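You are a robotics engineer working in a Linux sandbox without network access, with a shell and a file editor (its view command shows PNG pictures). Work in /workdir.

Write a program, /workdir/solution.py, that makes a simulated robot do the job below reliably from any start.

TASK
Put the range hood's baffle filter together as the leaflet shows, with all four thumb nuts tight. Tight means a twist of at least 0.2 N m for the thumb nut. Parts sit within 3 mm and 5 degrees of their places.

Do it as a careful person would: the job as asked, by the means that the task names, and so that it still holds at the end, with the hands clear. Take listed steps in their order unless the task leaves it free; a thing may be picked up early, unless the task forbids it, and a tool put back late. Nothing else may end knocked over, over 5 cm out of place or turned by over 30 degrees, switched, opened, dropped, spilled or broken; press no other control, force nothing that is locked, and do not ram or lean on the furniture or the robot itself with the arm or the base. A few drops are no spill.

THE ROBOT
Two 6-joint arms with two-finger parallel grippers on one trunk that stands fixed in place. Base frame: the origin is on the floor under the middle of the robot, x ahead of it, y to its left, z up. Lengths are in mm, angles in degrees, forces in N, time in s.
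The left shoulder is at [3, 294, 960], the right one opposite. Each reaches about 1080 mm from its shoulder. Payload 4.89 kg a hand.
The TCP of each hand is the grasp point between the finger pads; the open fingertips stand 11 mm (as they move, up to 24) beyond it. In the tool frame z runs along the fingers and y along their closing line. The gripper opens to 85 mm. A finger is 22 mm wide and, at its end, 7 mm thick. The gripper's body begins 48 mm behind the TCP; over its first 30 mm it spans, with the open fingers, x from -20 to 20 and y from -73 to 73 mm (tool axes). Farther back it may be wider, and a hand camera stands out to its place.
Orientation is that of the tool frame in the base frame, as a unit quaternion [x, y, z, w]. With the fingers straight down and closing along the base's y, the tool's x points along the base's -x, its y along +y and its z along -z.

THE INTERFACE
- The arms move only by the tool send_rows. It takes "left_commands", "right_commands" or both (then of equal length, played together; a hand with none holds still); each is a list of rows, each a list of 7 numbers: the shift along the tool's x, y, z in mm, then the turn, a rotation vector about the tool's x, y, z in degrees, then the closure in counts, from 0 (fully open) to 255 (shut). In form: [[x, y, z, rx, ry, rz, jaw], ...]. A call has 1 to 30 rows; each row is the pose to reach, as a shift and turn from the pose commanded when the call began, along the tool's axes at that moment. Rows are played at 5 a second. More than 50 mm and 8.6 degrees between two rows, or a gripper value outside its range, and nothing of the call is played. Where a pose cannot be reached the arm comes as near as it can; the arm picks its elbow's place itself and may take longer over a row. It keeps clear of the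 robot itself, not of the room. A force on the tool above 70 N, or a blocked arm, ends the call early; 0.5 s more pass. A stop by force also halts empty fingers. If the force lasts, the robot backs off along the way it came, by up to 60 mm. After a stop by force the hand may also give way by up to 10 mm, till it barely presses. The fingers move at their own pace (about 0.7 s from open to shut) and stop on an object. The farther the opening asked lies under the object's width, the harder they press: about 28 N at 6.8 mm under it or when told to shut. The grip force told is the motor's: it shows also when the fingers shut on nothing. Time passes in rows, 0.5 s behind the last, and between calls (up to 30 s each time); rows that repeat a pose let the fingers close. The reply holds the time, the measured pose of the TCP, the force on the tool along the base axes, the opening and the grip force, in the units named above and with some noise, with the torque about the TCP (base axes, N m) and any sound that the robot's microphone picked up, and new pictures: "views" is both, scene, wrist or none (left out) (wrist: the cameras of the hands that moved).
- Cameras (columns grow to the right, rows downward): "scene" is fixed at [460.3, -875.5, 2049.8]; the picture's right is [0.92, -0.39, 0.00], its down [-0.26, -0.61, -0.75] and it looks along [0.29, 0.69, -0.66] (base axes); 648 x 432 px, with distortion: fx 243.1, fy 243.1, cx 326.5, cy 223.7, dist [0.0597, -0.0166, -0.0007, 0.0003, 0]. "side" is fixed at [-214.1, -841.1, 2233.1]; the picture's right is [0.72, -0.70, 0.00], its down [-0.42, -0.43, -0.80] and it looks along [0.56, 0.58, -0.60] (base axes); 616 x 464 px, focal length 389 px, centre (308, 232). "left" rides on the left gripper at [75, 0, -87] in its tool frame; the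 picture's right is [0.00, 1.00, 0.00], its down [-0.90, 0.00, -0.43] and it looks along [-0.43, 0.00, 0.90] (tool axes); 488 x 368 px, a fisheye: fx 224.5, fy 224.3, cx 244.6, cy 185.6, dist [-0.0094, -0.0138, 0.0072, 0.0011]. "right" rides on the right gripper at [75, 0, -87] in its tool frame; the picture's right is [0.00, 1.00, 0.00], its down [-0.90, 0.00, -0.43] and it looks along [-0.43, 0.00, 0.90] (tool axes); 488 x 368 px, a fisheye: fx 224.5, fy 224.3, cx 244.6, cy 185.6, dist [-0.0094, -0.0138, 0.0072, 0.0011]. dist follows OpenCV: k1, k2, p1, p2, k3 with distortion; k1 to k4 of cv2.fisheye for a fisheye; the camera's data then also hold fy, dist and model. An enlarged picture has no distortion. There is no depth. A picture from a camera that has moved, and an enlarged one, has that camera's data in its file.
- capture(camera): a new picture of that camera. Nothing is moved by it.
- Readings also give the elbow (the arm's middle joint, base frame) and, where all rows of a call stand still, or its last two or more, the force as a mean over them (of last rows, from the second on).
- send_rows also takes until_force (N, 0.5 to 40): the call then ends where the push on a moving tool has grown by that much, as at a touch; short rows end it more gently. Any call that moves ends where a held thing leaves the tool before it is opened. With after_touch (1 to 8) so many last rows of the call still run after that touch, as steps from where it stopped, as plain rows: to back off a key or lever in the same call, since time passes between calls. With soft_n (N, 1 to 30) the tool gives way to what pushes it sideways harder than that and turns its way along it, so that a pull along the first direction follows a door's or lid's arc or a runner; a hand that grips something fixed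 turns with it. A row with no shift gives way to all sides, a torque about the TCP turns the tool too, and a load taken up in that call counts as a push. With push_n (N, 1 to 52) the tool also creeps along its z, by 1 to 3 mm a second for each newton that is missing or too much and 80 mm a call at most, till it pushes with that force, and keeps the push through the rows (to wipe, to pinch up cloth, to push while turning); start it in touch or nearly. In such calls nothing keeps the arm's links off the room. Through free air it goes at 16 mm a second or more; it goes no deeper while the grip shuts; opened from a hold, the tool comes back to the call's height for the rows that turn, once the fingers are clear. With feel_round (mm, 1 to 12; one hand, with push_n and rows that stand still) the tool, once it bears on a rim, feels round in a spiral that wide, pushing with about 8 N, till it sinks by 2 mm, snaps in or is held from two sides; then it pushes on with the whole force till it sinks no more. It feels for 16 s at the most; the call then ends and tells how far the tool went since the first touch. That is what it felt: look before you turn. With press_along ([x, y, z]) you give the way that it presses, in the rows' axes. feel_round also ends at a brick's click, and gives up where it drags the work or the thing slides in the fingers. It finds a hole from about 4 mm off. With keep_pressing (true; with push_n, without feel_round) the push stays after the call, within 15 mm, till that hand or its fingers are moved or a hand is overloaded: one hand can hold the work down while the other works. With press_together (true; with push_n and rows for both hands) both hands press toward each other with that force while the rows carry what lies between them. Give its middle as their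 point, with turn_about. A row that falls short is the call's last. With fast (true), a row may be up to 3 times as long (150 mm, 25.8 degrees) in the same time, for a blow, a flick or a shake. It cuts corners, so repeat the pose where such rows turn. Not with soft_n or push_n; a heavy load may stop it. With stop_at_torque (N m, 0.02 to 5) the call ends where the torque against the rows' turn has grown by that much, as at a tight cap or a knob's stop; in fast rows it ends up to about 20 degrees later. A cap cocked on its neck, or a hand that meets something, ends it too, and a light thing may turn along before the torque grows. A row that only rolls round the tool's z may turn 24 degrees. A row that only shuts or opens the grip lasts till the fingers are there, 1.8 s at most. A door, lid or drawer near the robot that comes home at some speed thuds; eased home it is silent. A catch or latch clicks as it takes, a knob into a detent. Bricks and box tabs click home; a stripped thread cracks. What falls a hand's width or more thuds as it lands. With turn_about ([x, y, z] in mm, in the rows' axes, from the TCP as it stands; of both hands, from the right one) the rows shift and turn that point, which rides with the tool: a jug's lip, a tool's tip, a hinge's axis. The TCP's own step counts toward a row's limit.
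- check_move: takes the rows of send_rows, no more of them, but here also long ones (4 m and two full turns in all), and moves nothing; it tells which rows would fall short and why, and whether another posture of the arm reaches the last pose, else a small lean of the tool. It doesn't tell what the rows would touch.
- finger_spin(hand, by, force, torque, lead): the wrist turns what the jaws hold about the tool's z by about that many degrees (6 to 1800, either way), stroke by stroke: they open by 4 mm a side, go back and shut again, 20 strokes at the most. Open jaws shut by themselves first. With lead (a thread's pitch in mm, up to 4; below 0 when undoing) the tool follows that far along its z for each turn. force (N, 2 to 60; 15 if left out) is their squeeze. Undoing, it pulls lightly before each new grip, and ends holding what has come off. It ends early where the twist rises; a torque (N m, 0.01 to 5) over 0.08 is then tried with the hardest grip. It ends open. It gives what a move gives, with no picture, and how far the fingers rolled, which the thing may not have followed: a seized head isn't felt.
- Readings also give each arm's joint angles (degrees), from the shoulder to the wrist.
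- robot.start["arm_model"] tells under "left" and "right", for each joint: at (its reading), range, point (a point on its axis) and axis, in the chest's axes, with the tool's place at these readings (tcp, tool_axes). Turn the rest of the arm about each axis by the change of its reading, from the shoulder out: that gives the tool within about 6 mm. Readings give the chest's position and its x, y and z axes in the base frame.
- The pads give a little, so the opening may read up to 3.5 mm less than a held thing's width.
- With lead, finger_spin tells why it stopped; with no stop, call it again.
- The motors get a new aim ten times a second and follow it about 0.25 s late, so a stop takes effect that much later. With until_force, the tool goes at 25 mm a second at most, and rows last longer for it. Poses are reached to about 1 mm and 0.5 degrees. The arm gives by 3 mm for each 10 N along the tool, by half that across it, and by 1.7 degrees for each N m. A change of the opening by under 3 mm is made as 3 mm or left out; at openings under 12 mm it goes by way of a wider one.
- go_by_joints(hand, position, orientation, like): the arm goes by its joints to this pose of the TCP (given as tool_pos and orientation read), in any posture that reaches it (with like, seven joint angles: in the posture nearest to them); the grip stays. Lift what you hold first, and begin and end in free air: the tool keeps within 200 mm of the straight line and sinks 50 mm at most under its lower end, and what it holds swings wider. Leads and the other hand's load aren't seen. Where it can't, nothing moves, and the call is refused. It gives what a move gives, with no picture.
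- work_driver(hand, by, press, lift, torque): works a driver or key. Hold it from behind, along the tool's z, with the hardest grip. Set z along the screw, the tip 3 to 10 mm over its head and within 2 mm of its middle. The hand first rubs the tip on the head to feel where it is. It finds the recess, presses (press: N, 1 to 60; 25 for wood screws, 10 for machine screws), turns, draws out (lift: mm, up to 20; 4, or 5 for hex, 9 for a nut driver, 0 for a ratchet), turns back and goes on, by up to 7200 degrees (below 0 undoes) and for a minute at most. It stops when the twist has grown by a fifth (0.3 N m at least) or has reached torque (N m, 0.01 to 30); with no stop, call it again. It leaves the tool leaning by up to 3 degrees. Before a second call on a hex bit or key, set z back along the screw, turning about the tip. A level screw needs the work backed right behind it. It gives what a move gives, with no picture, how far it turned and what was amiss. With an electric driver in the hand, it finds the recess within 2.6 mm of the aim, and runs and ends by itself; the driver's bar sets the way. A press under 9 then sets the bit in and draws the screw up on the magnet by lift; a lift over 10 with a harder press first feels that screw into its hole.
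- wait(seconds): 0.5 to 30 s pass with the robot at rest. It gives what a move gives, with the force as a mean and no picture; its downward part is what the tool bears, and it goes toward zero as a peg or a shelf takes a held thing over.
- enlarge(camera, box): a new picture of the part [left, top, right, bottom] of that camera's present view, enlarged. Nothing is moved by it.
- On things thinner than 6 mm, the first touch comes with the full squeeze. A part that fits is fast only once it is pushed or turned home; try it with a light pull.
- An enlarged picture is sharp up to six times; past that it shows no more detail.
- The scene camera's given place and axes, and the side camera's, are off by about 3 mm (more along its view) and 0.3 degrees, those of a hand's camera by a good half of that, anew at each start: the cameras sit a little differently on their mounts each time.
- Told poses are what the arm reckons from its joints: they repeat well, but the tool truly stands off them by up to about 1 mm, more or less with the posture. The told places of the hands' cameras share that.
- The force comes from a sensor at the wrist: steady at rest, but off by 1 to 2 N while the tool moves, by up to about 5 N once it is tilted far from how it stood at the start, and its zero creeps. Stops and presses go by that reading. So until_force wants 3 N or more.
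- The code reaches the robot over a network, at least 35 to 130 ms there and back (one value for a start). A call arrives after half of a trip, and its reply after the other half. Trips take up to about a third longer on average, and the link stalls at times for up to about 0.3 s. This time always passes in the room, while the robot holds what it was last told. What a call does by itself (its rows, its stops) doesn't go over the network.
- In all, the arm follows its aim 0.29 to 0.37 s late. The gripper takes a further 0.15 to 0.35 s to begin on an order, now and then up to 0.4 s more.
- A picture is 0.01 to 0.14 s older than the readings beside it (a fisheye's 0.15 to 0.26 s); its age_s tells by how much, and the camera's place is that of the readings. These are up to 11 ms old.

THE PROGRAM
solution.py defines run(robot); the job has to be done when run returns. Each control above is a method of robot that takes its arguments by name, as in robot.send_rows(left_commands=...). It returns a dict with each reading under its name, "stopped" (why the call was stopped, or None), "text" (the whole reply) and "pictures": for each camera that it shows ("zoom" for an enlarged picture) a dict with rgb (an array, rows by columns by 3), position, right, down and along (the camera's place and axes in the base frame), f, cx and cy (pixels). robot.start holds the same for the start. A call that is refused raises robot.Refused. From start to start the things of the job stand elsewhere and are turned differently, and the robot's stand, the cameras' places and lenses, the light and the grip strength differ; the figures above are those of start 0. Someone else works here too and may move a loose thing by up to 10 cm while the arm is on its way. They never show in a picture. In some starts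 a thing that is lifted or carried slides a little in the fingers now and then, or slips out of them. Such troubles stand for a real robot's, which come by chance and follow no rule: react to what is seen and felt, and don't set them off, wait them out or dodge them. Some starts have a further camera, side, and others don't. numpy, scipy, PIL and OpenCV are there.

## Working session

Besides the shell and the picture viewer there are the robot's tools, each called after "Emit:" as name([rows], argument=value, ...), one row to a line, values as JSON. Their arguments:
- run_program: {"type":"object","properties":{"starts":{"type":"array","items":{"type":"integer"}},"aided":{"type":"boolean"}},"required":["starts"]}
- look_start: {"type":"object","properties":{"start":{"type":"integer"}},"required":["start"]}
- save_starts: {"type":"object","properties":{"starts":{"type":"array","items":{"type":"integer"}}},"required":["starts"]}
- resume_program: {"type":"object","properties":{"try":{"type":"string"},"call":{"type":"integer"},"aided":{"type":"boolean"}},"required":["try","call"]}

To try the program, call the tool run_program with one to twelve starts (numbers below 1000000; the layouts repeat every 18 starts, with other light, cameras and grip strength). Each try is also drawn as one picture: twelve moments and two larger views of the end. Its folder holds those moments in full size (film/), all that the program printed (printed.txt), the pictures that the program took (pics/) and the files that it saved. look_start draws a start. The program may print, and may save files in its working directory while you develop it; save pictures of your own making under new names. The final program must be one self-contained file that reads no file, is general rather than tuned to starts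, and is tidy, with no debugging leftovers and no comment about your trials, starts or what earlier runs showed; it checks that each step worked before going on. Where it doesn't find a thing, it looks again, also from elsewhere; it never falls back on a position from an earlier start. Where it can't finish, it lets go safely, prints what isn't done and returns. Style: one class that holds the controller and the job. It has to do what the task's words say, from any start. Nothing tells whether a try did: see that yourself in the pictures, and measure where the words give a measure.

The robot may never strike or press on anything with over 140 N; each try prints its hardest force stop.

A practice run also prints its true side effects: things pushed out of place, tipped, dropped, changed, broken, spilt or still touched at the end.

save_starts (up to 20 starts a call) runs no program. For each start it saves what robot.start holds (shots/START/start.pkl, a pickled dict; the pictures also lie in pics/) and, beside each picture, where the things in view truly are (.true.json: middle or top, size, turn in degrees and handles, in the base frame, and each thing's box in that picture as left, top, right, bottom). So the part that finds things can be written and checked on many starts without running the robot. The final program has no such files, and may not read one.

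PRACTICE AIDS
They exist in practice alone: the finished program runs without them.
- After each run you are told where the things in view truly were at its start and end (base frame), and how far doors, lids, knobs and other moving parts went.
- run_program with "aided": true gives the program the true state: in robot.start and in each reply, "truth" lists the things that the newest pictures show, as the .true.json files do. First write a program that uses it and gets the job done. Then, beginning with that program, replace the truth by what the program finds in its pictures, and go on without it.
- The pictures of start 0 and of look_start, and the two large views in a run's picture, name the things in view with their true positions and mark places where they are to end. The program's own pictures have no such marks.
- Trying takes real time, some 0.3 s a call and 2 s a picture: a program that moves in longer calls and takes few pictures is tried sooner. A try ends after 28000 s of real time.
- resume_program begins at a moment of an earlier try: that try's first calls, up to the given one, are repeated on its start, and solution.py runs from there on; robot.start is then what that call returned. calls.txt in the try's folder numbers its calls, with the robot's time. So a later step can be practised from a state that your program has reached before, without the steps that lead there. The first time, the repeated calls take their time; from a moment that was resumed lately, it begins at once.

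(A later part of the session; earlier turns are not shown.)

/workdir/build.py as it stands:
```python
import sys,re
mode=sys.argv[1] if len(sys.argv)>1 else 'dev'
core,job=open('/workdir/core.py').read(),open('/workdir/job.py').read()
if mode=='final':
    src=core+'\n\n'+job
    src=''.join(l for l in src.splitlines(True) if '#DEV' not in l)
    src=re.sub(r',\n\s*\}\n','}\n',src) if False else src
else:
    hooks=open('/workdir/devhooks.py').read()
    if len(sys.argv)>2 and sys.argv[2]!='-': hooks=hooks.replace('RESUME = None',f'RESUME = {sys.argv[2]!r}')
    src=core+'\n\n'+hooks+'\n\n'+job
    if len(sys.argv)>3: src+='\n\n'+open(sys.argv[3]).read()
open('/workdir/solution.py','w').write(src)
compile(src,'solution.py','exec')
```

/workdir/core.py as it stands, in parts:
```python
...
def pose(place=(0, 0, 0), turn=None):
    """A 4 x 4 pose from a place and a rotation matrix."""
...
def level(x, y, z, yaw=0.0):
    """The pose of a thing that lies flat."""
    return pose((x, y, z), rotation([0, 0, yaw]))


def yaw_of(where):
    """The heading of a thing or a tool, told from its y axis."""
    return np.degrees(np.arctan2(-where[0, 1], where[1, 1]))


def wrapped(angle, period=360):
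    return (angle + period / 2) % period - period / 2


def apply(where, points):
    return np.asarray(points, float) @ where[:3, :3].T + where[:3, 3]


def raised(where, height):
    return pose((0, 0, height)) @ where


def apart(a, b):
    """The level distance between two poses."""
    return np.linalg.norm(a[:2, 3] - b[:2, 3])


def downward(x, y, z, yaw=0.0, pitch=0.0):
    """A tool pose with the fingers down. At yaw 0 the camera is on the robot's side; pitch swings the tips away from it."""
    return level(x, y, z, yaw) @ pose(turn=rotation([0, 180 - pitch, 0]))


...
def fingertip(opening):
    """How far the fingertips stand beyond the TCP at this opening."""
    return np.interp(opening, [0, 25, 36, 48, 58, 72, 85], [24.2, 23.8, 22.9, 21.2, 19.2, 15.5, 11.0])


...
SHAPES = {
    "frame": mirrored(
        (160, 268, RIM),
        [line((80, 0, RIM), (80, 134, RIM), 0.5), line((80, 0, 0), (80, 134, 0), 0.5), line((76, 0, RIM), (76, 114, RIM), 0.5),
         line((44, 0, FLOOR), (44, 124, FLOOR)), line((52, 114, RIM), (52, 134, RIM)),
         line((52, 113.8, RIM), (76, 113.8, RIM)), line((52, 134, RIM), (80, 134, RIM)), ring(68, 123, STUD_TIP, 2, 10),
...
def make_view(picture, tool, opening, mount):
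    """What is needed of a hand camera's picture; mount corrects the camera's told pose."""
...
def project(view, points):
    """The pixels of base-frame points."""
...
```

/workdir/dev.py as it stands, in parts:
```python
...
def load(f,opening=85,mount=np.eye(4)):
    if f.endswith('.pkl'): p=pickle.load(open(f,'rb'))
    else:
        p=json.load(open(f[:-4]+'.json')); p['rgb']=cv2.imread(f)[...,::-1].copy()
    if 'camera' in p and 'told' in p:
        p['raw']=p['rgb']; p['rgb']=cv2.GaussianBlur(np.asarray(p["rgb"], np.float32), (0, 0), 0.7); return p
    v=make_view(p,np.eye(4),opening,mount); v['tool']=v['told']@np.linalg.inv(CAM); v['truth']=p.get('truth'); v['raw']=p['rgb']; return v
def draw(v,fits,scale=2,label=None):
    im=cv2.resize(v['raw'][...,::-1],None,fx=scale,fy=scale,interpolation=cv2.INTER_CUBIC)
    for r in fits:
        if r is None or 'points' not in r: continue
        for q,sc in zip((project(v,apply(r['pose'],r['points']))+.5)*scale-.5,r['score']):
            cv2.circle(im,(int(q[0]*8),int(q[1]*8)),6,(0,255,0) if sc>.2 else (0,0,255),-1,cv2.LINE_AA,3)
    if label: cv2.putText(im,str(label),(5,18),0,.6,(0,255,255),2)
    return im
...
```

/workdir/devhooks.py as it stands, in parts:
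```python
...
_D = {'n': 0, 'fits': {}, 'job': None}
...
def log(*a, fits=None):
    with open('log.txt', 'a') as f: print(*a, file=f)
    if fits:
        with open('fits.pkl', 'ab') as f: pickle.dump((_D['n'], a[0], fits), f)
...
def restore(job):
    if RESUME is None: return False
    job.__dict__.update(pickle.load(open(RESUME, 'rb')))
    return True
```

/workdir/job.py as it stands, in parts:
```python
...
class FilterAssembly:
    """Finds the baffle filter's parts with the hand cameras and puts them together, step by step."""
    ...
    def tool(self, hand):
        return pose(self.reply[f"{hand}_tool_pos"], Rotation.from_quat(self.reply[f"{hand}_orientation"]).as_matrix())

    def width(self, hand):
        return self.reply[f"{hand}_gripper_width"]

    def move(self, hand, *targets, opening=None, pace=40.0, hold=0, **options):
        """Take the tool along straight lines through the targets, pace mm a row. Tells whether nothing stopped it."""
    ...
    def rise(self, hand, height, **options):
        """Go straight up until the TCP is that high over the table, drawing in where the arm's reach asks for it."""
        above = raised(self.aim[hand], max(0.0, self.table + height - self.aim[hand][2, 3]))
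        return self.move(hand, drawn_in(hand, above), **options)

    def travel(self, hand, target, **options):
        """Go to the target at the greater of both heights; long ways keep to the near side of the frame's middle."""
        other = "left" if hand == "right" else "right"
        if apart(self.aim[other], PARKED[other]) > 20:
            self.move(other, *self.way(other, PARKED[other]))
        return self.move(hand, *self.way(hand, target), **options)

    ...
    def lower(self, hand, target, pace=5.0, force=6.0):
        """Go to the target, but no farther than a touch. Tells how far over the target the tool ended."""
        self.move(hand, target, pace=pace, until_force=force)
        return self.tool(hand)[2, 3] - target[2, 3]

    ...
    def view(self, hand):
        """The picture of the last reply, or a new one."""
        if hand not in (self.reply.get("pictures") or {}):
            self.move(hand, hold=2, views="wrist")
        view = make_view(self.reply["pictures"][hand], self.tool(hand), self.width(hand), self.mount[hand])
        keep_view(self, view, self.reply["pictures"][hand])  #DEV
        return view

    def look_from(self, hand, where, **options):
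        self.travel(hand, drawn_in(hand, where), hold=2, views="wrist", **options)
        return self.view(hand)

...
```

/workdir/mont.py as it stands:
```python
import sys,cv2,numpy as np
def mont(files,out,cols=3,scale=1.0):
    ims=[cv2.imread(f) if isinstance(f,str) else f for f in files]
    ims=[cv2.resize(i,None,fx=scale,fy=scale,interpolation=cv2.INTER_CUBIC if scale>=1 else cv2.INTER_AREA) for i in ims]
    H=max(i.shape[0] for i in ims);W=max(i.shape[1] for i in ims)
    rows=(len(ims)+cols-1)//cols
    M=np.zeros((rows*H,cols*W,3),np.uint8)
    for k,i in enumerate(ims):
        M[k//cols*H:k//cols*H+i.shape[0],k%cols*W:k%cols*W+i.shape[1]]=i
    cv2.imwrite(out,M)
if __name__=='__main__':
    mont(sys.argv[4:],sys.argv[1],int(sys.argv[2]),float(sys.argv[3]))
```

```bash
cd /workdir && grep -v '  seen' runs/007_start0/log.txt | cut -c1-260 | head -120
```

```text
  move left [ 450.  350. 1050.   -0.    0.] miss [-0.3   0.1   0.3   0.   -0.11  0.11] F [-0.5, -0.3, 0.2] T [0.05, -0.07, 0.0] w 85.0 0.0 None 2.9 
  move right [ 780. -180. 1000.   -0.    5.] miss [0.14 0.6  0.49 0.12 0.07 0.11] F [0.1, 0.1, -0.4] T [-0.01, 0.01, 0.02] w 85.0 0.0 None 6.3 
 view 1
  frame outline 0.92 0.61 [ 853.76 -180.65  744.27   -0.06    0.05    4.56]
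  move right [ 780. -480. 1000.   -0.    5.] miss [ 0.24 -0.1   0.48  0.12  0.07  0.11] F [-0.2, 0.0, -0.4] T [-0.01, -0.02, 0.0] w 85.0 0.0 None 12.2 
 view 2
  move right [ 900. -480.  960.   -0.   15.] miss [-0.16  0.5   0.56 -0.1   0.18  0.13] F [0.2, 0.1, -0.1] T [-0.02, 0.04, 0.01] w 85.0 0.1 None 16.9 
 view 3
  move right [ 520. -480. 1030.   -0.    0.] miss [ 0.2  -0.2  -0.2  -0.    0.   -0.11] F [0.2, 0.1, -0.6] T [0.0, 0.03, 0.0] w 85.0 0.1 None 22.4 
  move left [ 760.  110. 1000.   -0.    5.] miss [ 0.44  0.    0.46  0.34  0.19 -0.13] F [-1.2, 0.0, 0.8] T [0.0, -0.17, 0.01] w 85.0 0.1 None 26.0 
 view 4
  move left [840. 110. 980.  -0.  20.] miss [ 0.07  0.1   0.19 -0.21  0.08  0.15] F [-0.3, -0.3, 0.8] T [0.04, -0.01, 0.01] w 85.0 0.1 None 30.3 
 view 5
  move left [ 450.  350. 1050.   -0.    0.] miss [ 0.   -0.2   0.    0.11  0.    0.11] F [-0.5, -0.4, 0.6] T [0.07, -0.08, 0.01] w 85.0 0.0 None 36.5 
  move right [ 833.8 -180.7  880.     4.6    0. ] miss [ 0.25  0.07  0.6  -0.    0.11  0.09] F [0.3, -0.6, 0.2] T [0.1, 0.05, 0.01] w 85.0 0.1 None 40.6 
 view 6
  move right [ 856.9 -220.5  824.2    4.6    0. ] miss [ 0.36 -0.25  0.4   0.11  0.12 -0.02] F [0.1, 0.6, 0.4] T [-0.08, 0.02, 0.01] w 0.0 22.4 None 44.0 
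  move right [ 856.9 -220.5  772.2    4.6    0. ] miss [ 0.14 -0.06  0.2   0.11  0.12 -0.02] F [-0.2, -0.1, -0.2] T [0.01, -0.03, 0.02] w 0.0 22.5 None 46.9 
  move right [ 856.9 -220.5  752.2    4.6    0. ] miss [  0.15  -0.16 -12.4    0.11   0.12  -0.02] F [0.1, 0.1, 0.7] T [-0.01, 0.0, 0.01] w 0.0 22.7 stopped in row 10 (right hand): the force on the tool changed by as much as was asked; the commanded pose now l
table 740.4 clock: 49.5
left_tool_pos: [449.7, 349.9, 1050.0]
left_orientation: [0.001, 1.0, 0.0, 0.0]
left_contact_force: [-0.6, 0.0, 0.4]
left_torque: [0.0, -0.11, 0.01]
left_gripper_width: 85.0
left_gripper_force: 0.1
left_joint angles: [-9.6, -15.2, 0.0, 116.7, 101.5, 90.0, -9.7]
left_elbow: [-49.0, 395.0, 1370.0]
right_tool_pos: [856.8, -220.7, 764.6]
right_orientation: [-0.04, 0.999, -0.001, -0.001]
right_contact_force: [0.1, 0.1, 0.7]
right_torque: [-0.01, 0.0, 0.01]
right_gripper_width: 0.0
right_gripper_force: 22.7
right_joint angles: [4.7, 58.2, 0.0, 58.7, 116.8, 90.1, 0.1]
right_elbow: [419.0, -384.0, 1184.0]
right joints allow a turn about the tool's z of: [170.0, -170.0]
chest position: [-0.1, 0.1, 960.0]
chest axes: [[1.0, 0.0, 0.0], [0.0, 1.0, 0.0], [0.0, 0.0, 1.0]]
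stopped in row 10 (right hand): the force on the tool changed by as much as was asked; the commanded pose now lies on the row's line, as far along as the tool got
  move right [ 856.8 -220.7  840.     4.6   -0.1] miss [-0.09 -0.11  0.2   0.11  0.    0.  ] F [0.3, 0.2, -0.4] T [-0.03, 0.04, -0.01] w 0.0 22.4 None 50.6 
  move right [ 833.8 -180.7  880.4  -65.4    0. ] miss [ 0.59 -0.45 -0.7  -0.38 -0.17  0.07] F [0.3, -0.2, -0.3] T [0.03, 0.04, 0.01] w 85.0 0.0 None 54.3 
 view 7
  move right [ 833.8 -180.7  880.4   74.6    0. ] miss [-0.09  0.6  -0.4  -0.13 -0.39 -0.16] F [0.3, 0.2, -0.1] T [-0.04, 0.05, 0.01] w 85.0 0.0 None 59.7 
 view 8
  move right [ 833.8 -180.7  880.4    4.6    0. ] miss [ 0.54  0.2   0.5  -0.11 -0.12 -0.14] F [0.1, 0.2, 0.1] T [-0.02, 0.02, 0.0] w 85.0 0.1 None 63.2 
 view 9
calib [ 1.07 -0.69  0.04 -1.26 -1.45  3.97  0.05  0.03  0.02] [np.float64(0.7), np.float64(0.7), np.float64(0.63)] [array([ 2.01, -0.04,  4.38,  0.01]), array([-0.07, -0.49,  4.15,  0.07]), array([0.8 , 0.38, 4.38, 0.06])]
calib [ 1.07 -0.69  0.04 -1.27 -1.45  3.97  0.05  0.03  0.03] [np.float64(0.7), np.float64(0.7), np.float64(0.63)] [array([-0.02,  0.05,  0.1 , -0.04]), array([ 0.  ,  0.04, -0.14,  0.02]), array([-0.04, -0.05,  0.08,  0.01])]
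calib [ 1.07 -0.69  0.04 -1.28 -1.45  3.97  0.05  0.03  0.03] [np.float64(0.7), np.float64(0.7), np.float64(0.63)] [array([-0.01,  0.05,  0.1 , -0.04]), array([-0.  ,  0.04, -0.13,  0.02]), array([-0.03, -0.05,  0.07,  0.01])]
CHECKPOINT 0 clock 63.2 [('bar', 620, -184, 0.99), ('cover', 784, -562, 0.99), ('cover', 693, -427, 0.98), ('nut', 643, -546, 0.93), ('nut', 709, -486, 0.9), ('nut', 950, -513, 0.95), ('nut', 956, -596, 0.93), ('nut', 783, -718, 0.53), ('nut', 879, -715, 0.46)
  move right [697.5  -1.7 865.4  -3.5   0. ] miss [ 0.53 -0.03  0.   -0.11  0.12 -0.14] F [0.1, 0.0, -0.3] T [0.0, 0.01, 0.0] w 85.0 0.1 None 67.3 
 view 10
pick right trough (0, 0, 0, 0) True 0.8 [696.84  -2.7  740.4    0.     0.    -3.33]
  move right [696.8  -2.7 821.3  -3.3   0. ] miss [ 0.23 -0.21 -0.4   0.    0.11 -0.01] F [0.3, -0.4, -0.3] T [0.06, 0.04, 0.0] w 46.5 0.1 None 70.2 
  move right [696.8  -2.7 788.3  -3.3   0. ] miss [ 0.04  0.   -0.2   0.    0.11 -0.01] F [0.1, -0.1, 0.2] T [0.03, 0.01, 0.01] w 46.5 0.1 None 71.6 
  move right [696.8  -2.7 766.3  -3.3   0. ] miss [-0.37 -0.07 -5.2  -0.23  0.12 -0.13] F [0.2, -0.2, 1.4] T [0.0, 0.01, 0.0] w 46.5 0.0 stopped in row 5 (right hand): the force on the tool changed by as much as was asked; the commanded pose now lies on the ro
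  move right [697.2  -2.8 865.4  -3.2  -0.1] miss [ 0.32  0.38  0.3   0.34 -0.25  0.  ] F [-0.2, 0.0, -0.9] T [0.0, -0.02, -0.02] w 46.5 0.2 None 74.9 
  move right [696.8  -2.7 865.4  -3.3   0. ] miss [-0.04  0.41  0.5   0.34 -0.01 -0.13] F [-0.1, 0.1, -0.6] T [-0.02, 0.0, -0.02] w 85.0 0.1 None 77.4 
 view 11
  move right [858.    1.9 865.4   8.    0. ] miss [ 1.06 -0.24 -0.6  -0.1  -0.24  0.19] F [0.1, -0.3, -0.3] T [0.04, 0.02, 0.0] w 85.0 0.1 None 82.0 
 view 12
pick right trough (0, 22, 0, 0) True 4.8 [882.27   3.47 740.4    0.     0.     7.91]
  move right [860.5   0.4 821.3   7.9   0. ] miss [ 0.82 -0.23 -0.7  -0.11 -0.12  0.11] F [0.3, 0.2, 0.2] T [-0.02, 0.04, 0.01] w 46.5 0.1 None 85.0 
  move right [860.5   0.4 788.3   7.9   0. ] miss [ 0.26  0.19 -0.2  -0.11 -0.12  0.11] F [0.3, -0.3, -0.2] T [0.02, 0.06, 0.01] w 46.5 0.0 None 86.4 
  move right [860.5   0.4 766.3   7.9   0. ] miss [ 0.27  0.09  0.   -0.11 -0.12  0.11] F [0.6, 0.0, 0.2] T [-0.01, 0.09, 0.01] w 46.5 0.0 None 88.1 
  move right [860.4   0.5 766.3   7.9   0. ] miss [-0.08  0.03 -0.3   0.13 -0.2   0.09] F [0.3, 0.0, 0.4] T [0.02, 0.03, 0.01] w 36.0 27.7 None 90.5 
  move right [860.4   0.5 828.3   7.9   0.1] miss [-0.04 -0.17 -0.7   0.24 -0.03  0.07] F [0.4, 0.0, -1.1] T [0.0, 0.06, -0.01] w 36.0 27.2 None 92.3 
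  move right [ 840.3 -274.7  828.3    4.6    0. ] miss [ 0.14 -0.17 -0.3   0.11  0.    0.02] F [0.5, 0.4, -0.9] T [-0.05, 0.08, 0.0] w 36.0 27.3 None 96.0 
 view 13
  held 0.5 [ 0.95  0.06 -2.3  -0.05 -1.23 -0.01]
  frame 0.6 [ 0.13  0.3   0.55  0.05  0.04 -0.01]
  move right [ 840.1 -274.5  804.1    4.6   -1.2] miss [ 0.14 -0.37 -0.52  0.07 -0.08  0.02] F [0.1, -0.5, -0.1] T [0.07, 0.03, 0.01] w 36.0 27.4 None 97.7 
 view 14
  held 0.58 [-0.12  0.18  0.17 -0.02 -0.    0.03]
  frame 0.63 [ 0.2  -0.06  0.59  0.05  0.07  0.04]
  move right [ 840.5 -274.8  803.9    4.6   -1.2] miss [ 0.43 -0.11 -0.88  0.07 -0.08  0.03] F [0.1, -0.3, -0.3] T [0.05, 0.02, 0.01] w 36.0 26.9 None 99.0 
  move right [ 840.5 -274.8  770.     4.6   -1.2] miss [-0.16 -0.06 -1.89 -0.02 -0.65  0.03] F [-1.6, -0.2, 2.9] T [0.07, -0.29, 0.02] w 36.0 27.5 None 104.3 
insert trough short -0.11 [-0.2  -0.06  0.11  0.05 -0.65  0.03]
  move right [ 840.5 -274.8  770.4    4.6   -1.1] miss [0.4  0.3  0.7  0.18 0.17 0.03] F [-0.1, -0.5, 0.0] T [0.08, -0.02, 0.0] w 39.9 0.1 None 106.0 
  move right [ 840.5 -274.7  800.3    4.6   -1.1] miss [ 0.07 -0.18 -0.25  0.18  0.14  0.02] F [0.2, -0.4, -0.6] T [0.06, 0.03, 0.0] w 39.9 0.0 None 107.4 
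  move right [ 840.4 -274.8  865.4    4.6   -1.2] miss [-0.06  0.05 -0.1  -0.05  0.1   0.02] F [-0.1, -0.1, -0.4] T [0.02, 0.0, -0.01] w 85.0 0.1 None 109.1 
 view 15
  frame 0.62 [-0.51 -0.12  0.04  0.11  0.22 -0.01]
  seated 0.49 [-2.32 -0.76  3.61 -0.07 -0.1  -0.03]
CHECKPOINT 1 clock 109.1 [('bar', 620, -184, 0.99), ('cover', 784, -562, 0.99), ('cover', 693, -427, 0.98), ('nut', 643, -546, 0.93), ('nut', 709, -486, 0.9), ('nut', 950, -513, 0.95), ('nut', 956, -596, 0.93), ('nut', 783, -718, 0.53), ('nut', 879, -715, 0.46
  move right [717.9 152.9 865.4 -26.5   0. ] miss [ 0.42 -0.3   0.    0.09 -0.14 -0.29] F [0.3, -0.3, 0.0] T [0.04, 0.03, 0.0] w 85.0 0.1 None 113.9 
 view 16
  frame outline 0.51 0.16 [789.08 328.48 740.78   0.03   0.01 -90.3 ]
pick right trough (0, 0, 0, 0) True 1.3 [718.38 152.71 740.4    0.     0.   -26.3 ]
  move right [718.4 152.7 821.3 -26.3   0. ] miss [-0.02 -0.22 -0.3   0.2  -0.16  0.05] F [0.2, 0.1, 0.2] T [-0.02, 0.03, 0.01] w 46.5 0.0 None 117.0 
  move right [718.4 152.7 788.3 -26.3   0. ] miss [-0.11 -0.18  0.4   0.2  -0.16  0.05] F [0.0, -0.4, -0.1] T [0.06, 0.01, 0.01] w 46.5 0.0 None 118.3 
  move right [718.4 152.7 766.3 -26.3   0. ] miss [-0.11  0.04  0.2   0.2  -0.16  0.05] F [0.3, -0.1, 0.0] T [0.01, 0.05, 0.01] w 46.5 0.1 None 120.0 
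  move right [718.4 152.7 766.3 -26.3   0. ] miss [-0.18 -0.14  0.16 -0.28  0.33  0.04] F [0.1, -0.2, 0.5] T [0.03, 0.0, 0.01] w 36.0 27.1 None 122.5 
  move right [718.4 152.7 828.3 -26.3  -0. ] miss [ 0.39 -0.16 -0.3   0.03  0.08 -0.08] F [-0.1, 0.0, -1.0] T [0.0, 0.0, -0.01] w 36.0 27.6 None 124.2 
  move right [ 858.4 -227.   828.3    4.6    0. ] miss [-0.02  0.3   0.9  -0.11 -0.12  0.15] F [-0.1, -0.2, -0.8] T [0.03, 0.0, 0.0] w 36.0 27.3 None 128.6 
 view 17
  held 0.52 [ 0.54  0.09 -2.11 -0.03 -1.99 -0.08]
  frame 0.69 [0.17 0.07 0.59 0.01 0.12 0.03]
  move right [ 859.  -227.   803.4    4.7   -2. ] miss [-0.09  0.17  0.41 -0.08  0.18 -0.32] F [-0.2, 0.3, -0.3] T [-0.04, -0.03, 0.01] w 36.0 26.9 None 130.2 
 view 18
  held 0.56 [ 0.06  0.19  0.19 -0.02  0.12 -0.14]
  frame 0.68 [ 0.21 -0.01  0.29  0.04  0.09 -0.01]
  move right [ 859.1 -227.2  803.2    4.9   -1.9] miss [-0.1   0.38  0.12 -0.09  0.3  -0.18] F [0.0, 0.3, -0.3] T [-0.04, 0.0, 0.0] w 36.0 27.4 None 131.4 
  move right [ 859.1 -227.2  769.3    4.9   -1.9] miss [-0.13  0.45 -8.38  0.15 -0.03 -0.18] F [-0.6, 0.1, 1.6] T [-0.06, -0.09, 0.01] w 36.0 27.4 stopped in row 21 (right hand): the force on the tool changed by as much as was asked; the commanded pose now lie
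insert trough short 6.38 [-0.19  0.46 -6.38  0.2  -0.03 -0.18]
  move right [ 859.5 -226.7  777.7    5.    -1.8] miss [ 0.    0.   -0.1  -0.3  -0.25 -0.  ] F [-0.3, -0.1, 0.1] T [0.01, -0.05, 0.02] w 39.9 0.0 None 138.3 
  move right [ 859.5 -226.7  807.7    5.    -1.8] miss [ 0.52 -0.35  0.34 -0.3  -0.2  -0.  ] F [-0.1, -0.1, -0.2] T [0.01, -0.02, 0.0] w 39.9 0.2 None 139.6 
  move right [ 859.4 -226.8  865.4    5.    -1.8] miss [-0.56 -0.57  0.18 -0.32  0.3  -0.01] F [0.0, 0.3, -0.2] T [-0.03, 0.01, -0.01] w 85.0 0.1 None 141.4 
 view 19
  frame 0.68 [-0.39 -0.12  0.26  0.08  0.16 -0.04]
  seated 0.53 [ 0.69 -0.16  2.82  0.02  1.68  0.08]
CHECKPOINT 2 clock 141.4 [('bar', 620, -184, 0.99), ('cover', 784, -562, 0.99), ('cover', 693, -427, 0.98), ('nut', 643, -546, 0.93), ('nut', 709, -486, 0.9), ('nut', 950, -513, 0.95), ('nut', 956, -596, 0.93), ('nut', 783, -718, 0.53), ('nut', 879, -715, 0.46
  move right [709.   63.2 865.4  -2.    0. ] miss [-1.07 -0.09  0.2  -0.12 -0.11  0.31] F [0.2, -0.3, -0.3] T [0.04, 0.02, 0.01] w 85.0 0.0 None 145.5 
 view 20
pick right trough (0, 0, 0, 0) True 32.8 [708.76  61.56 740.4    0.     0.    -1.76]
  move right [708.8  61.6 821.3  -1.8   0. ] miss [-0.73  0.36 -0.2   0.    0.11  0.07] F [-0.1, 0.1, -0.1] T [-0.02, -0.02, 0.02] w 46.5 0.1 None 148.4 
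  move right [708.8  61.6 788.3  -1.8   0. ] miss [-1.03  0.57 -0.7   0.    0.11  0.07] F [0.3, 0.1, 0.1] T [-0.01, 0.05, 0.01] w 46.5 0.1 None 149.7 
  move right [708.8  61.6 766.3  -1.8   0. ] miss [-0.72  0.66 -4.9   0.23  0.11  0.18] F [0.1, 0.5, 1.2] T [-0.12, -0.02, 0.02] w 46.5 0.1 stopped in row 5 (right hand): the force on the tool changed by as much as was asked; the commanded pose now lies on the
  move right [709.5  62.2 865.4  -1.9  -0.1] miss [ 0.37 -0.81 -0.1   0.    0.    0.  ] F [-0.3, 0.3, 0.0] T [-0.03, -0.04, -0.01] w 46.5 0.0 None 152.9 
```

```bash
cd /workdir && cat > sv.py <<'EOF'
"""sv.py run cols scale view... : montage of views with fits"""
import sys
from dev import *
def fits(run):
    out=[]
    try:
        with open(f'{run}/fits.pkl','rb') as f:
            while True: out.append(pickle.load(f))
    except (EOFError,FileNotFoundError): return out
if __name__=='__main__':
    run=glob.glob(f'/workdir/runs/{sys.argv[1]}*')[0]; F=fits(run); ims=[]
    for n in sys.argv[4:]:
        raw=n.endswith('r'); n=int(n.rstrip('r'))
        v=load(f'{run}/views/{n:03d}.pkl')
        ims.append(draw(v,[] if raw else [r for m,t,fs in F if m==n for r in fs],float(sys.argv[3]),n))
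    mont(ims,'/workdir/v/a.png',int(sys.argv[2]))
EOF
python3 sv.py 007 3 1.3 10 11 14 15 18 19; grep -A12 'view 1[01]$' runs/007_start0/log.txt | grep -v move | cut -c1-150
```

```text
 view 10
  seen trough 0.97 0.52 [696.84  -2.7  740.01   0.     0.02  -3.33]
  seen trough 0.96 0.5 [708.63  60.9  740.59   0.01   0.    -2.02]
  seen trough 0.84 0.53 [717.42 148.86 742.39   0.07   0.02 -26.69]
  seen bar 0.83 0.55 [ 700.53 -177.04  738.64    0.04   -0.03  -82.58]
  seen bar 0.81 0.68 [ 620.97 -185.41  738.66    0.02    0.03  -89.35]
  seen trough 0.75 0.53 [878.69   3.83 742.21  -0.03  -0.     7.87]
pick right trough (0, 0, 0, 0) True 0.8 [696.84  -2.7  740.4    0.     0.    -3.33]
 view 11
  seen trough 0.97 0.55 [671.5   12.83 740.46   0.02  -0.01  -3.91]
  seen trough 0.95 0.51 [708.85  61.2  739.73   0.03  -0.    -2.2 ]
  seen trough 0.84 0.53 [717.49 149.23 741.98   0.05   0.02 -26.93]
  seen bar 0.83 0.53 [ 700.79 -177.5   738.51    0.04   -0.03  -82.59]
  seen bar 0.81 0.66 [ 621.11 -185.32  739.06    0.03    0.03  -89.37]
  seen trough 0.74 0.53 [878.95   3.67 742.25  -0.03  -0.01   7.85]
 view 12
  seen trough 0.98 0.51 [882.27   3.47 740.41  -0.     0.05   7.91]
  seen trough 0.97 0.49 [857.2  134.09 741.    -0.03   0.01  75.55]
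  seen trough 0.8 0.54 [718.28 149.66 744.21   0.03   0.   -26.3 ]
pick right trough (0, 22, 0, 0) True 4.8 [882.27   3.47 740.4    0.     0.     7.91]
```

View /workdir/v/a.png

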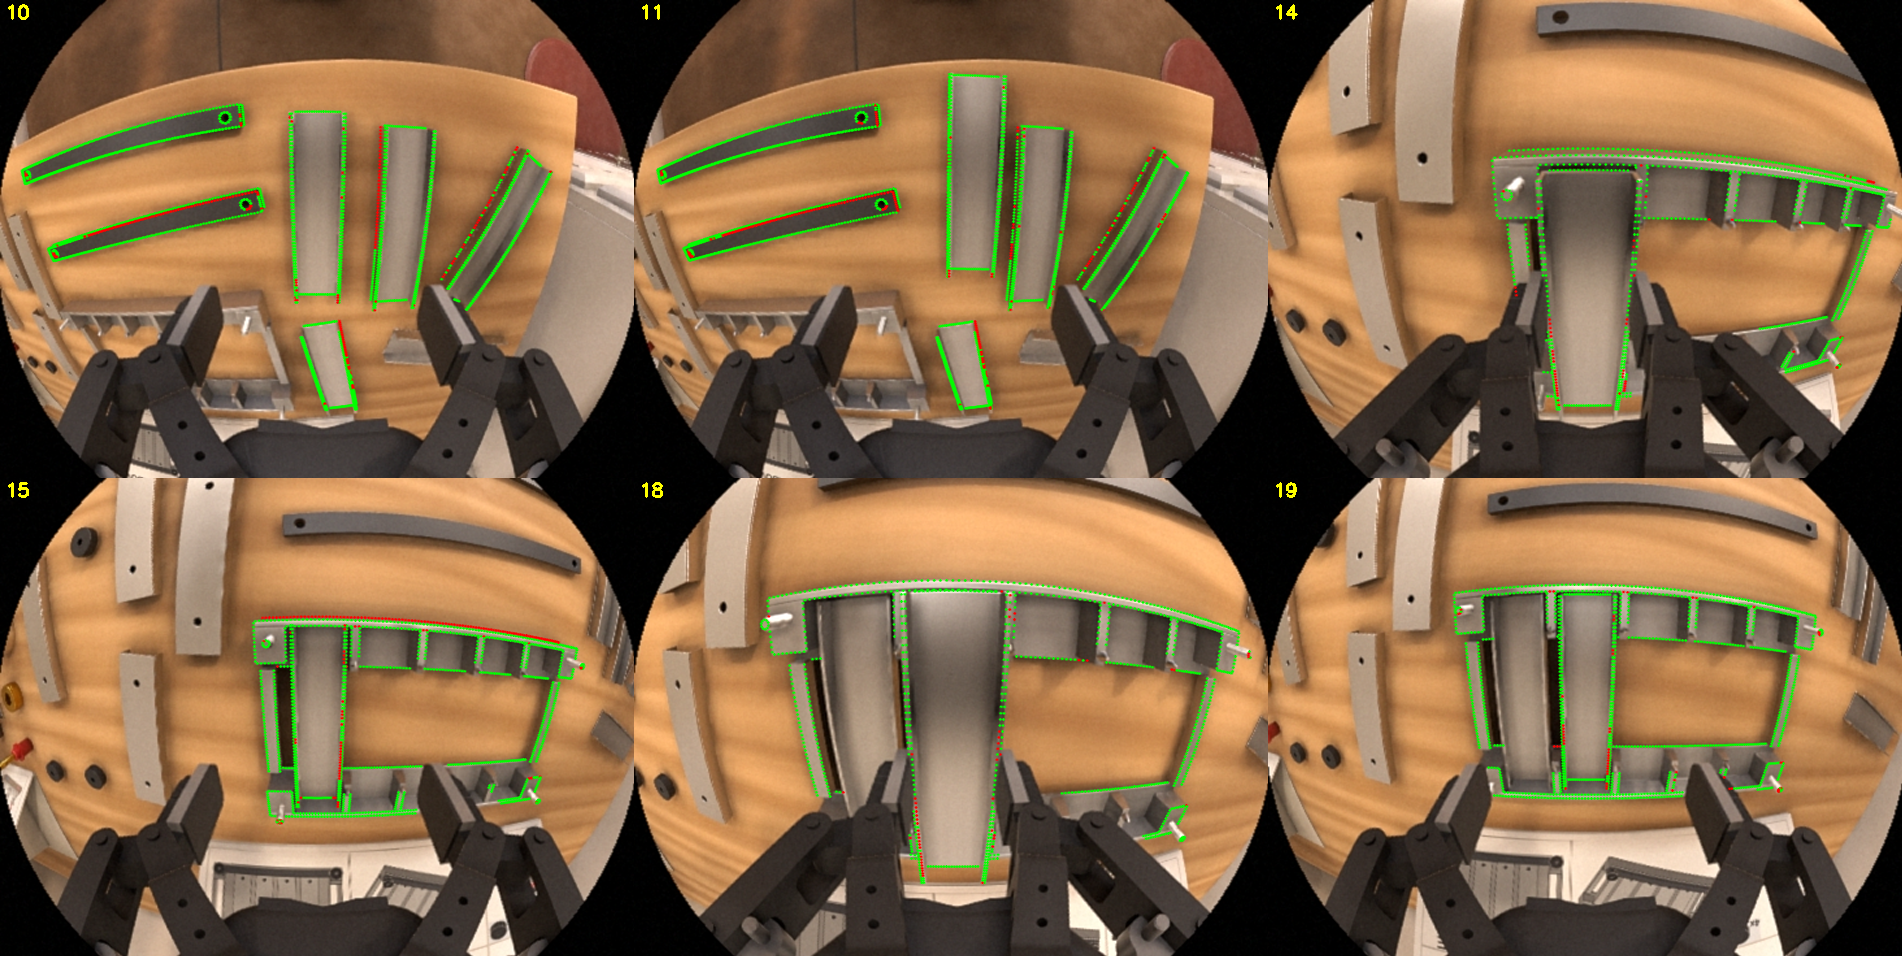

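```bash
cd /workdir && python3 - <<'EOF'
from dev import *
a=[cv2.resize(cv2.imread(f'runs/002_start0/{n}.png'),(700,700),interpolation=cv2.INTER_CUBIC) for n in ('troughz','coverz')]
b=[cv2.resize(load(f'runs/007_start0/views/{n:03d}.pkl')['raw'][y:y+175,x:x+175,::-1],(700,700),interpolation=cv2.INTER_CUBIC) for n,x,y in((14,155,190),(19,120,70))]
mont(a+b,'v/a.png',2)
EOF
```

```text
(no output)
```

View /workdir/v/a.png

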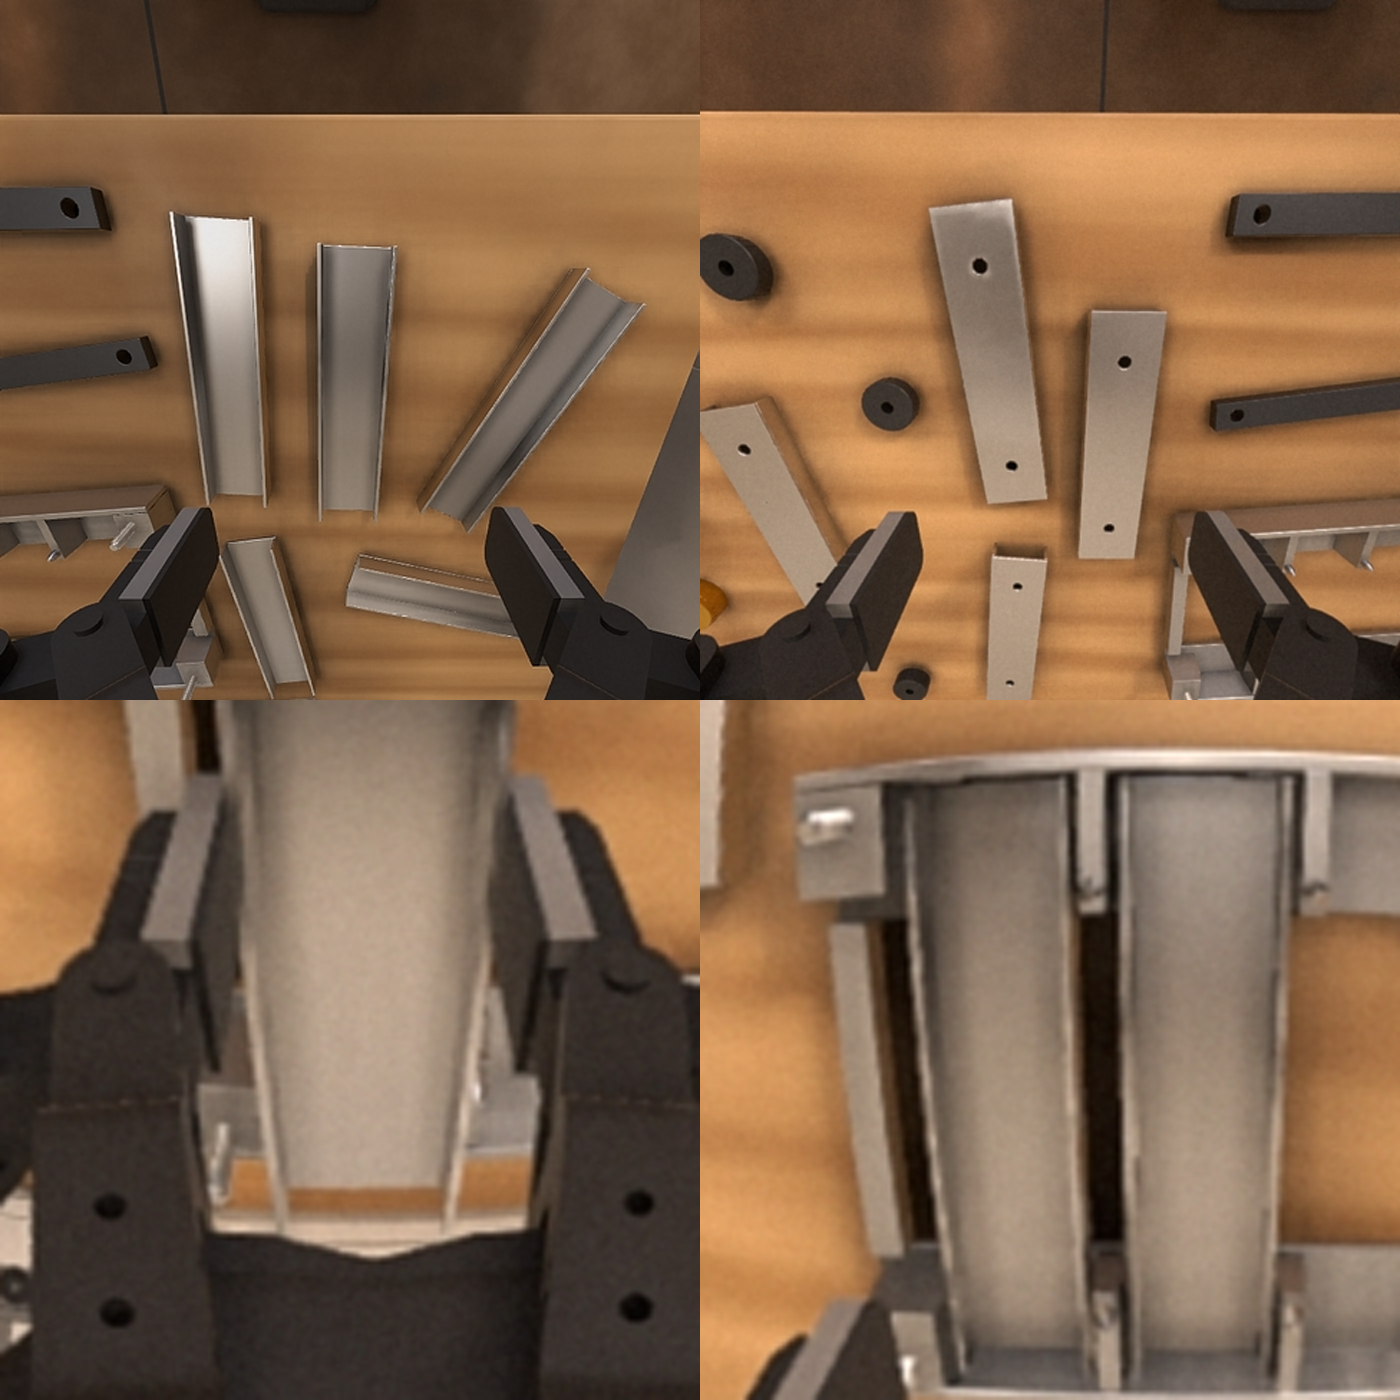

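```bash
cd /workdir && grep -E ' (141\.4|63\.2) s' runs/007_start0/calls.txt; cat > x1.py <<'EOF'
def zoom(job,hand,point,half,name):
    v=job.view(hand); q=project(v,np.array(point,float))
    x=int(np.clip(q[0],half,488-half)); y=int(np.clip(q[1],half,368-half))
    r=job.robot.enlarge(camera=hand,box=[x-half,y-half,x+half,y+half]); p=r['pictures']['zoom']
    w=make_view(p,job.tool(hand),job.width(hand),job.mount[hand]); w['centre']=w['centre']
    pickle.dump({**w,'rgb':np.asarray(p['rgb'])},open(name+'.pkl','wb'))
def touch(job,where,expect,name):
    t=where@downward(0,0,fingertip(0)); t[2,3]=job.table+expect+fingertip(0)
    job.travel('right',raised(t,70-expect),opening=0,hold=2); job.move('right',raised(t,7))
    job.lower('right',raised(t,-6),pace=0.5,force=3)
    r=job.robot.wait(seconds=0.5)
    log('TOUCH',name,round(r['right_tool_pos'][2]-fingertip(0)-job.table,2),r['right_contact_force'])
    job.rise('right',100)
def run(robot):
    job=FilterAssembly(robot); restore(job); F=job.frame
    P={k:min([p for p in job.loose if p['kind']==k],key=lambda p:apart(p['pose'],level(*c,0)))['pose'] for k,c in dict(trough=(709,61),cover=(785,-562),bar=(700,-177),nut=(710,-486)).items()}
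    for k in P: P[k]=level(*P[k][:3,3],wrapped(yaw_of(P[k]),180))
    touch(job,F@level(0,20,0),0,'table'); touch(job,F@level(0,-92,0),5,'seated1'); touch(job,F@level(0,-46,0),5,'seated2'); touch(job,F@level(58,46,0,90),3,'floor')
    touch(job,F@level(-68,123,0),45,'stud'); touch(job,F@level(-78,0,0,90),25,'rim');  touch(job,F@level(-51,23,0),30,'pin'); touch(job,F@level(-65,69,0,90),24,'divider'); touch(job,F@level(0,129,0),10,'cross')
    touch(job,P['trough'],1,'troughfloor'); touch(job,P['trough']@level(0,17,0),15,'troughwall'); touch(job,P['trough']@level(100,0,0),0,'table2')
    touch(job,P['bar'],9,'bar'); touch(job,P['cover'],15,'cover'); touch(job,P['nut'],15,'nut'); touch(job,P['nut']@level(0,0,0)@pose(P['nut'][:3,:3].T@[40,-10,0]),0,'table3')
    for k in P:
        W=P[k]; L=SHAPES[k]['size'][0]/2
        for i,(dx,dy,yaw,pitch,z) in enumerate([(0,0,0,0,110),(-20,0,60,0,100),(-20,0,-60,0,100),(-110,0,0,25,90)]):
            job.look_from('right',downward(W[0,3]+dx,W[1,3]+dy,job.table+z,yaw,pitch),opening=85)
            pickle.dump(pickle.load(open(f"views/{_D['n']:03d}.pkl",'rb')),open(f'{k}{i}.pkl','wb'))
            if k=='nut': zoom(job,'right',apply(W,(0,0,8)),41,f'{k}{i}a')
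            else:
                zoom(job,'right',apply(W,(-L+15,0,8)),60,f'{k}{i}a'); zoom(job,'right',apply(W,(L-15,0,8)),45,f'{k}{i}b')
    job.look_from('right',F@downward(-20,-46,100,0,0),opening=85); zoom(job,'right',apply(F,(55,-50,15)),45,'seatfar'); zoom(job,'right',apply(F,(-55,-50,15)),70,'seatnear')
    job.look_from('right',F@downward(0,-30,100,-80,10),opening=85); zoom(job,'right',apply(F,(55,-20,15)),60,'seatside')
    job.travel('right',downward(640,-120,930,90,0),opening=36)
    job.move('left',downward(600,200,1000,-70,0)); job.move('left',downward(640,90,930,-90,45),hold=2)
    zoom(job,'left',(640,-120,935),45,'fingers')
    pickle.dump(P,open('P.pkl','wb'))
EOF
python3 build.py dev /workdir/runs/007_start0/state2.pkl x1.py
```

```text
16 63.2 s send_rows
48 141.4 s send_rows
```

Emit:
resume_program(try="007_start0", call=48, aided=true)

```text
start 0: the program ran to its end; ended at 389 s after 134 calls; force stops 0; side effects: none; picture: runs/008_start0/film.png
truly, at the start (base frame, mm): filter frame middle [856.0, -181.0, 763.0], turned 95.0 degrees; grease trough middle [698.0, -3.0, 747.0], turned -93.0 degrees; grease trough middle [710.0, 62.0, 747.0], turned -92.0 degrees; grease trough middle [720.0, 152.0, 747.0], turned -116.0 degrees; grease trough middle [883.0, 4.0, 747.0], turned -82.0 degrees; grease trough middle [858.0, 134.0, 747.0], turned 165.0 degrees; baffle cover middle [738.0, -364.0, 747.0], turned -91.0 degrees; baffle cover middle [695.0, -428.0, 747.0], turned -85.0 degrees; baffle cover middle [785.0, -562.0, 747.0], turned -81.0 degrees; baffle cover middle [888.0, -428.0, 747.0], turned -95.0 degrees; clamp bar middle [622.0, -185.0, 744.0], turned -89.0 degrees; clamp bar middle [701.0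, -177.0, 744.0], turned -83.0 degrees; thumb nut middle [710.0, -486.0, 748.0], turned 149.0 degrees; thumb nut middle [645.0, -546.0, 748.0], turned -91.0 degrees; thumb nut middle [956.0, -596.0, 748.0], turned 23.0 degrees; thumb nut middle [949.0, -513.0, 748.0], turned -76.0 degrees
truly, at the end (base frame, mm): filter frame middle [856.0, -181.0, 763.0], turned 95.0 degrees; grease trough middle [673.0, 13.0, 747.0], turned -94.0 degrees; grease trough middle [710.0, 62.0, 747.0], turned -92.0 degrees; grease trough middle [860.0, -227.0, 752.0], turned -85.0 degrees; grease trough middle [864.0, -274.0, 752.0], turned -85.0 degrees; grease trough middle [858.0, 134.0, 747.0], turned 165.0 degrees; baffle cover middle [738.0, -364.0, 747.0], turned -91.0 degrees; baffle cover middle [695.0, -428.0, 747.0], turned -85.0 degrees; baffle cover middle [785.0, -562.0, 747.0], turned -81.0 degrees; baffle cover middle [888.0, -428.0, 747.0], turned -95.0 degrees; clamp bar middle [622.0, -185.0, 744.0], turned -89.0 degrees; clamp bar middle [701.0, -177.0, 744.0], turned -83.0 degrees; thumb nut middle [710.0, -486.0, 748.0], turned 149.0 degrees; thumb nut middle [645.0, -546.0, 748.0], turned -91.0 degrees; thumb nut middle [956.0, -596.0, 748.0], turned 23.0 degrees; thumb nut middle [949.0, -513.0, 748.0], turned -76.0 degrees
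```

```bash
cd /workdir; grep TOUCH runs/008_start0/log.txt; python3 - <<'EOF'
from dev import *
R='runs/008_start0/'
mont([load(R+n+'.pkl')['raw'][...,::-1] for n in 'fingers seatfar seatnear seatside trough3a trough0a cover3a cover1a nut3a nut0a bar0a bar1b'.split()],'v/a.png',4)
EOF
```

```text
TOUCH table 0.2 [0.2, -0.1, 0.2]
TOUCH seated1 7.1 [-0.1, 0.1, -0.1]
TOUCH seated2 7.0 [0.1, 0.4, 0.3]
TOUCH floor 5.2 [0.5, 0.2, 0.4]
TOUCH stud 45.9 [0.2, 0.2, 0.3]
TOUCH rim 27.0 [0.1, 0.1, 0.3]
TOUCH pin 32.1 [-0.3, 0.0, 0.3]
TOUCH divider 25.0 [0.2, 0.2, 0.1]
TOUCH cross 12.1 [0.0, 0.4, 0.1]
TOUCH troughfloor 2.1 [0.0, 0.1, 0.1]
TOUCH troughwall 15.1 [-0.1, -0.5, 0.4]
TOUCH table2 0.4 [0.1, 0.0, 0.1]
TOUCH bar 9.1 [0.1, 0.2, 0.3]
TOUCH cover 15.0 [0.5, -0.1, 0.4]
TOUCH nut 14.8 [-0.3, -0.4, -0.1]
TOUCH table3 -0.2 [-0.4, 0.0, 0.3]
```

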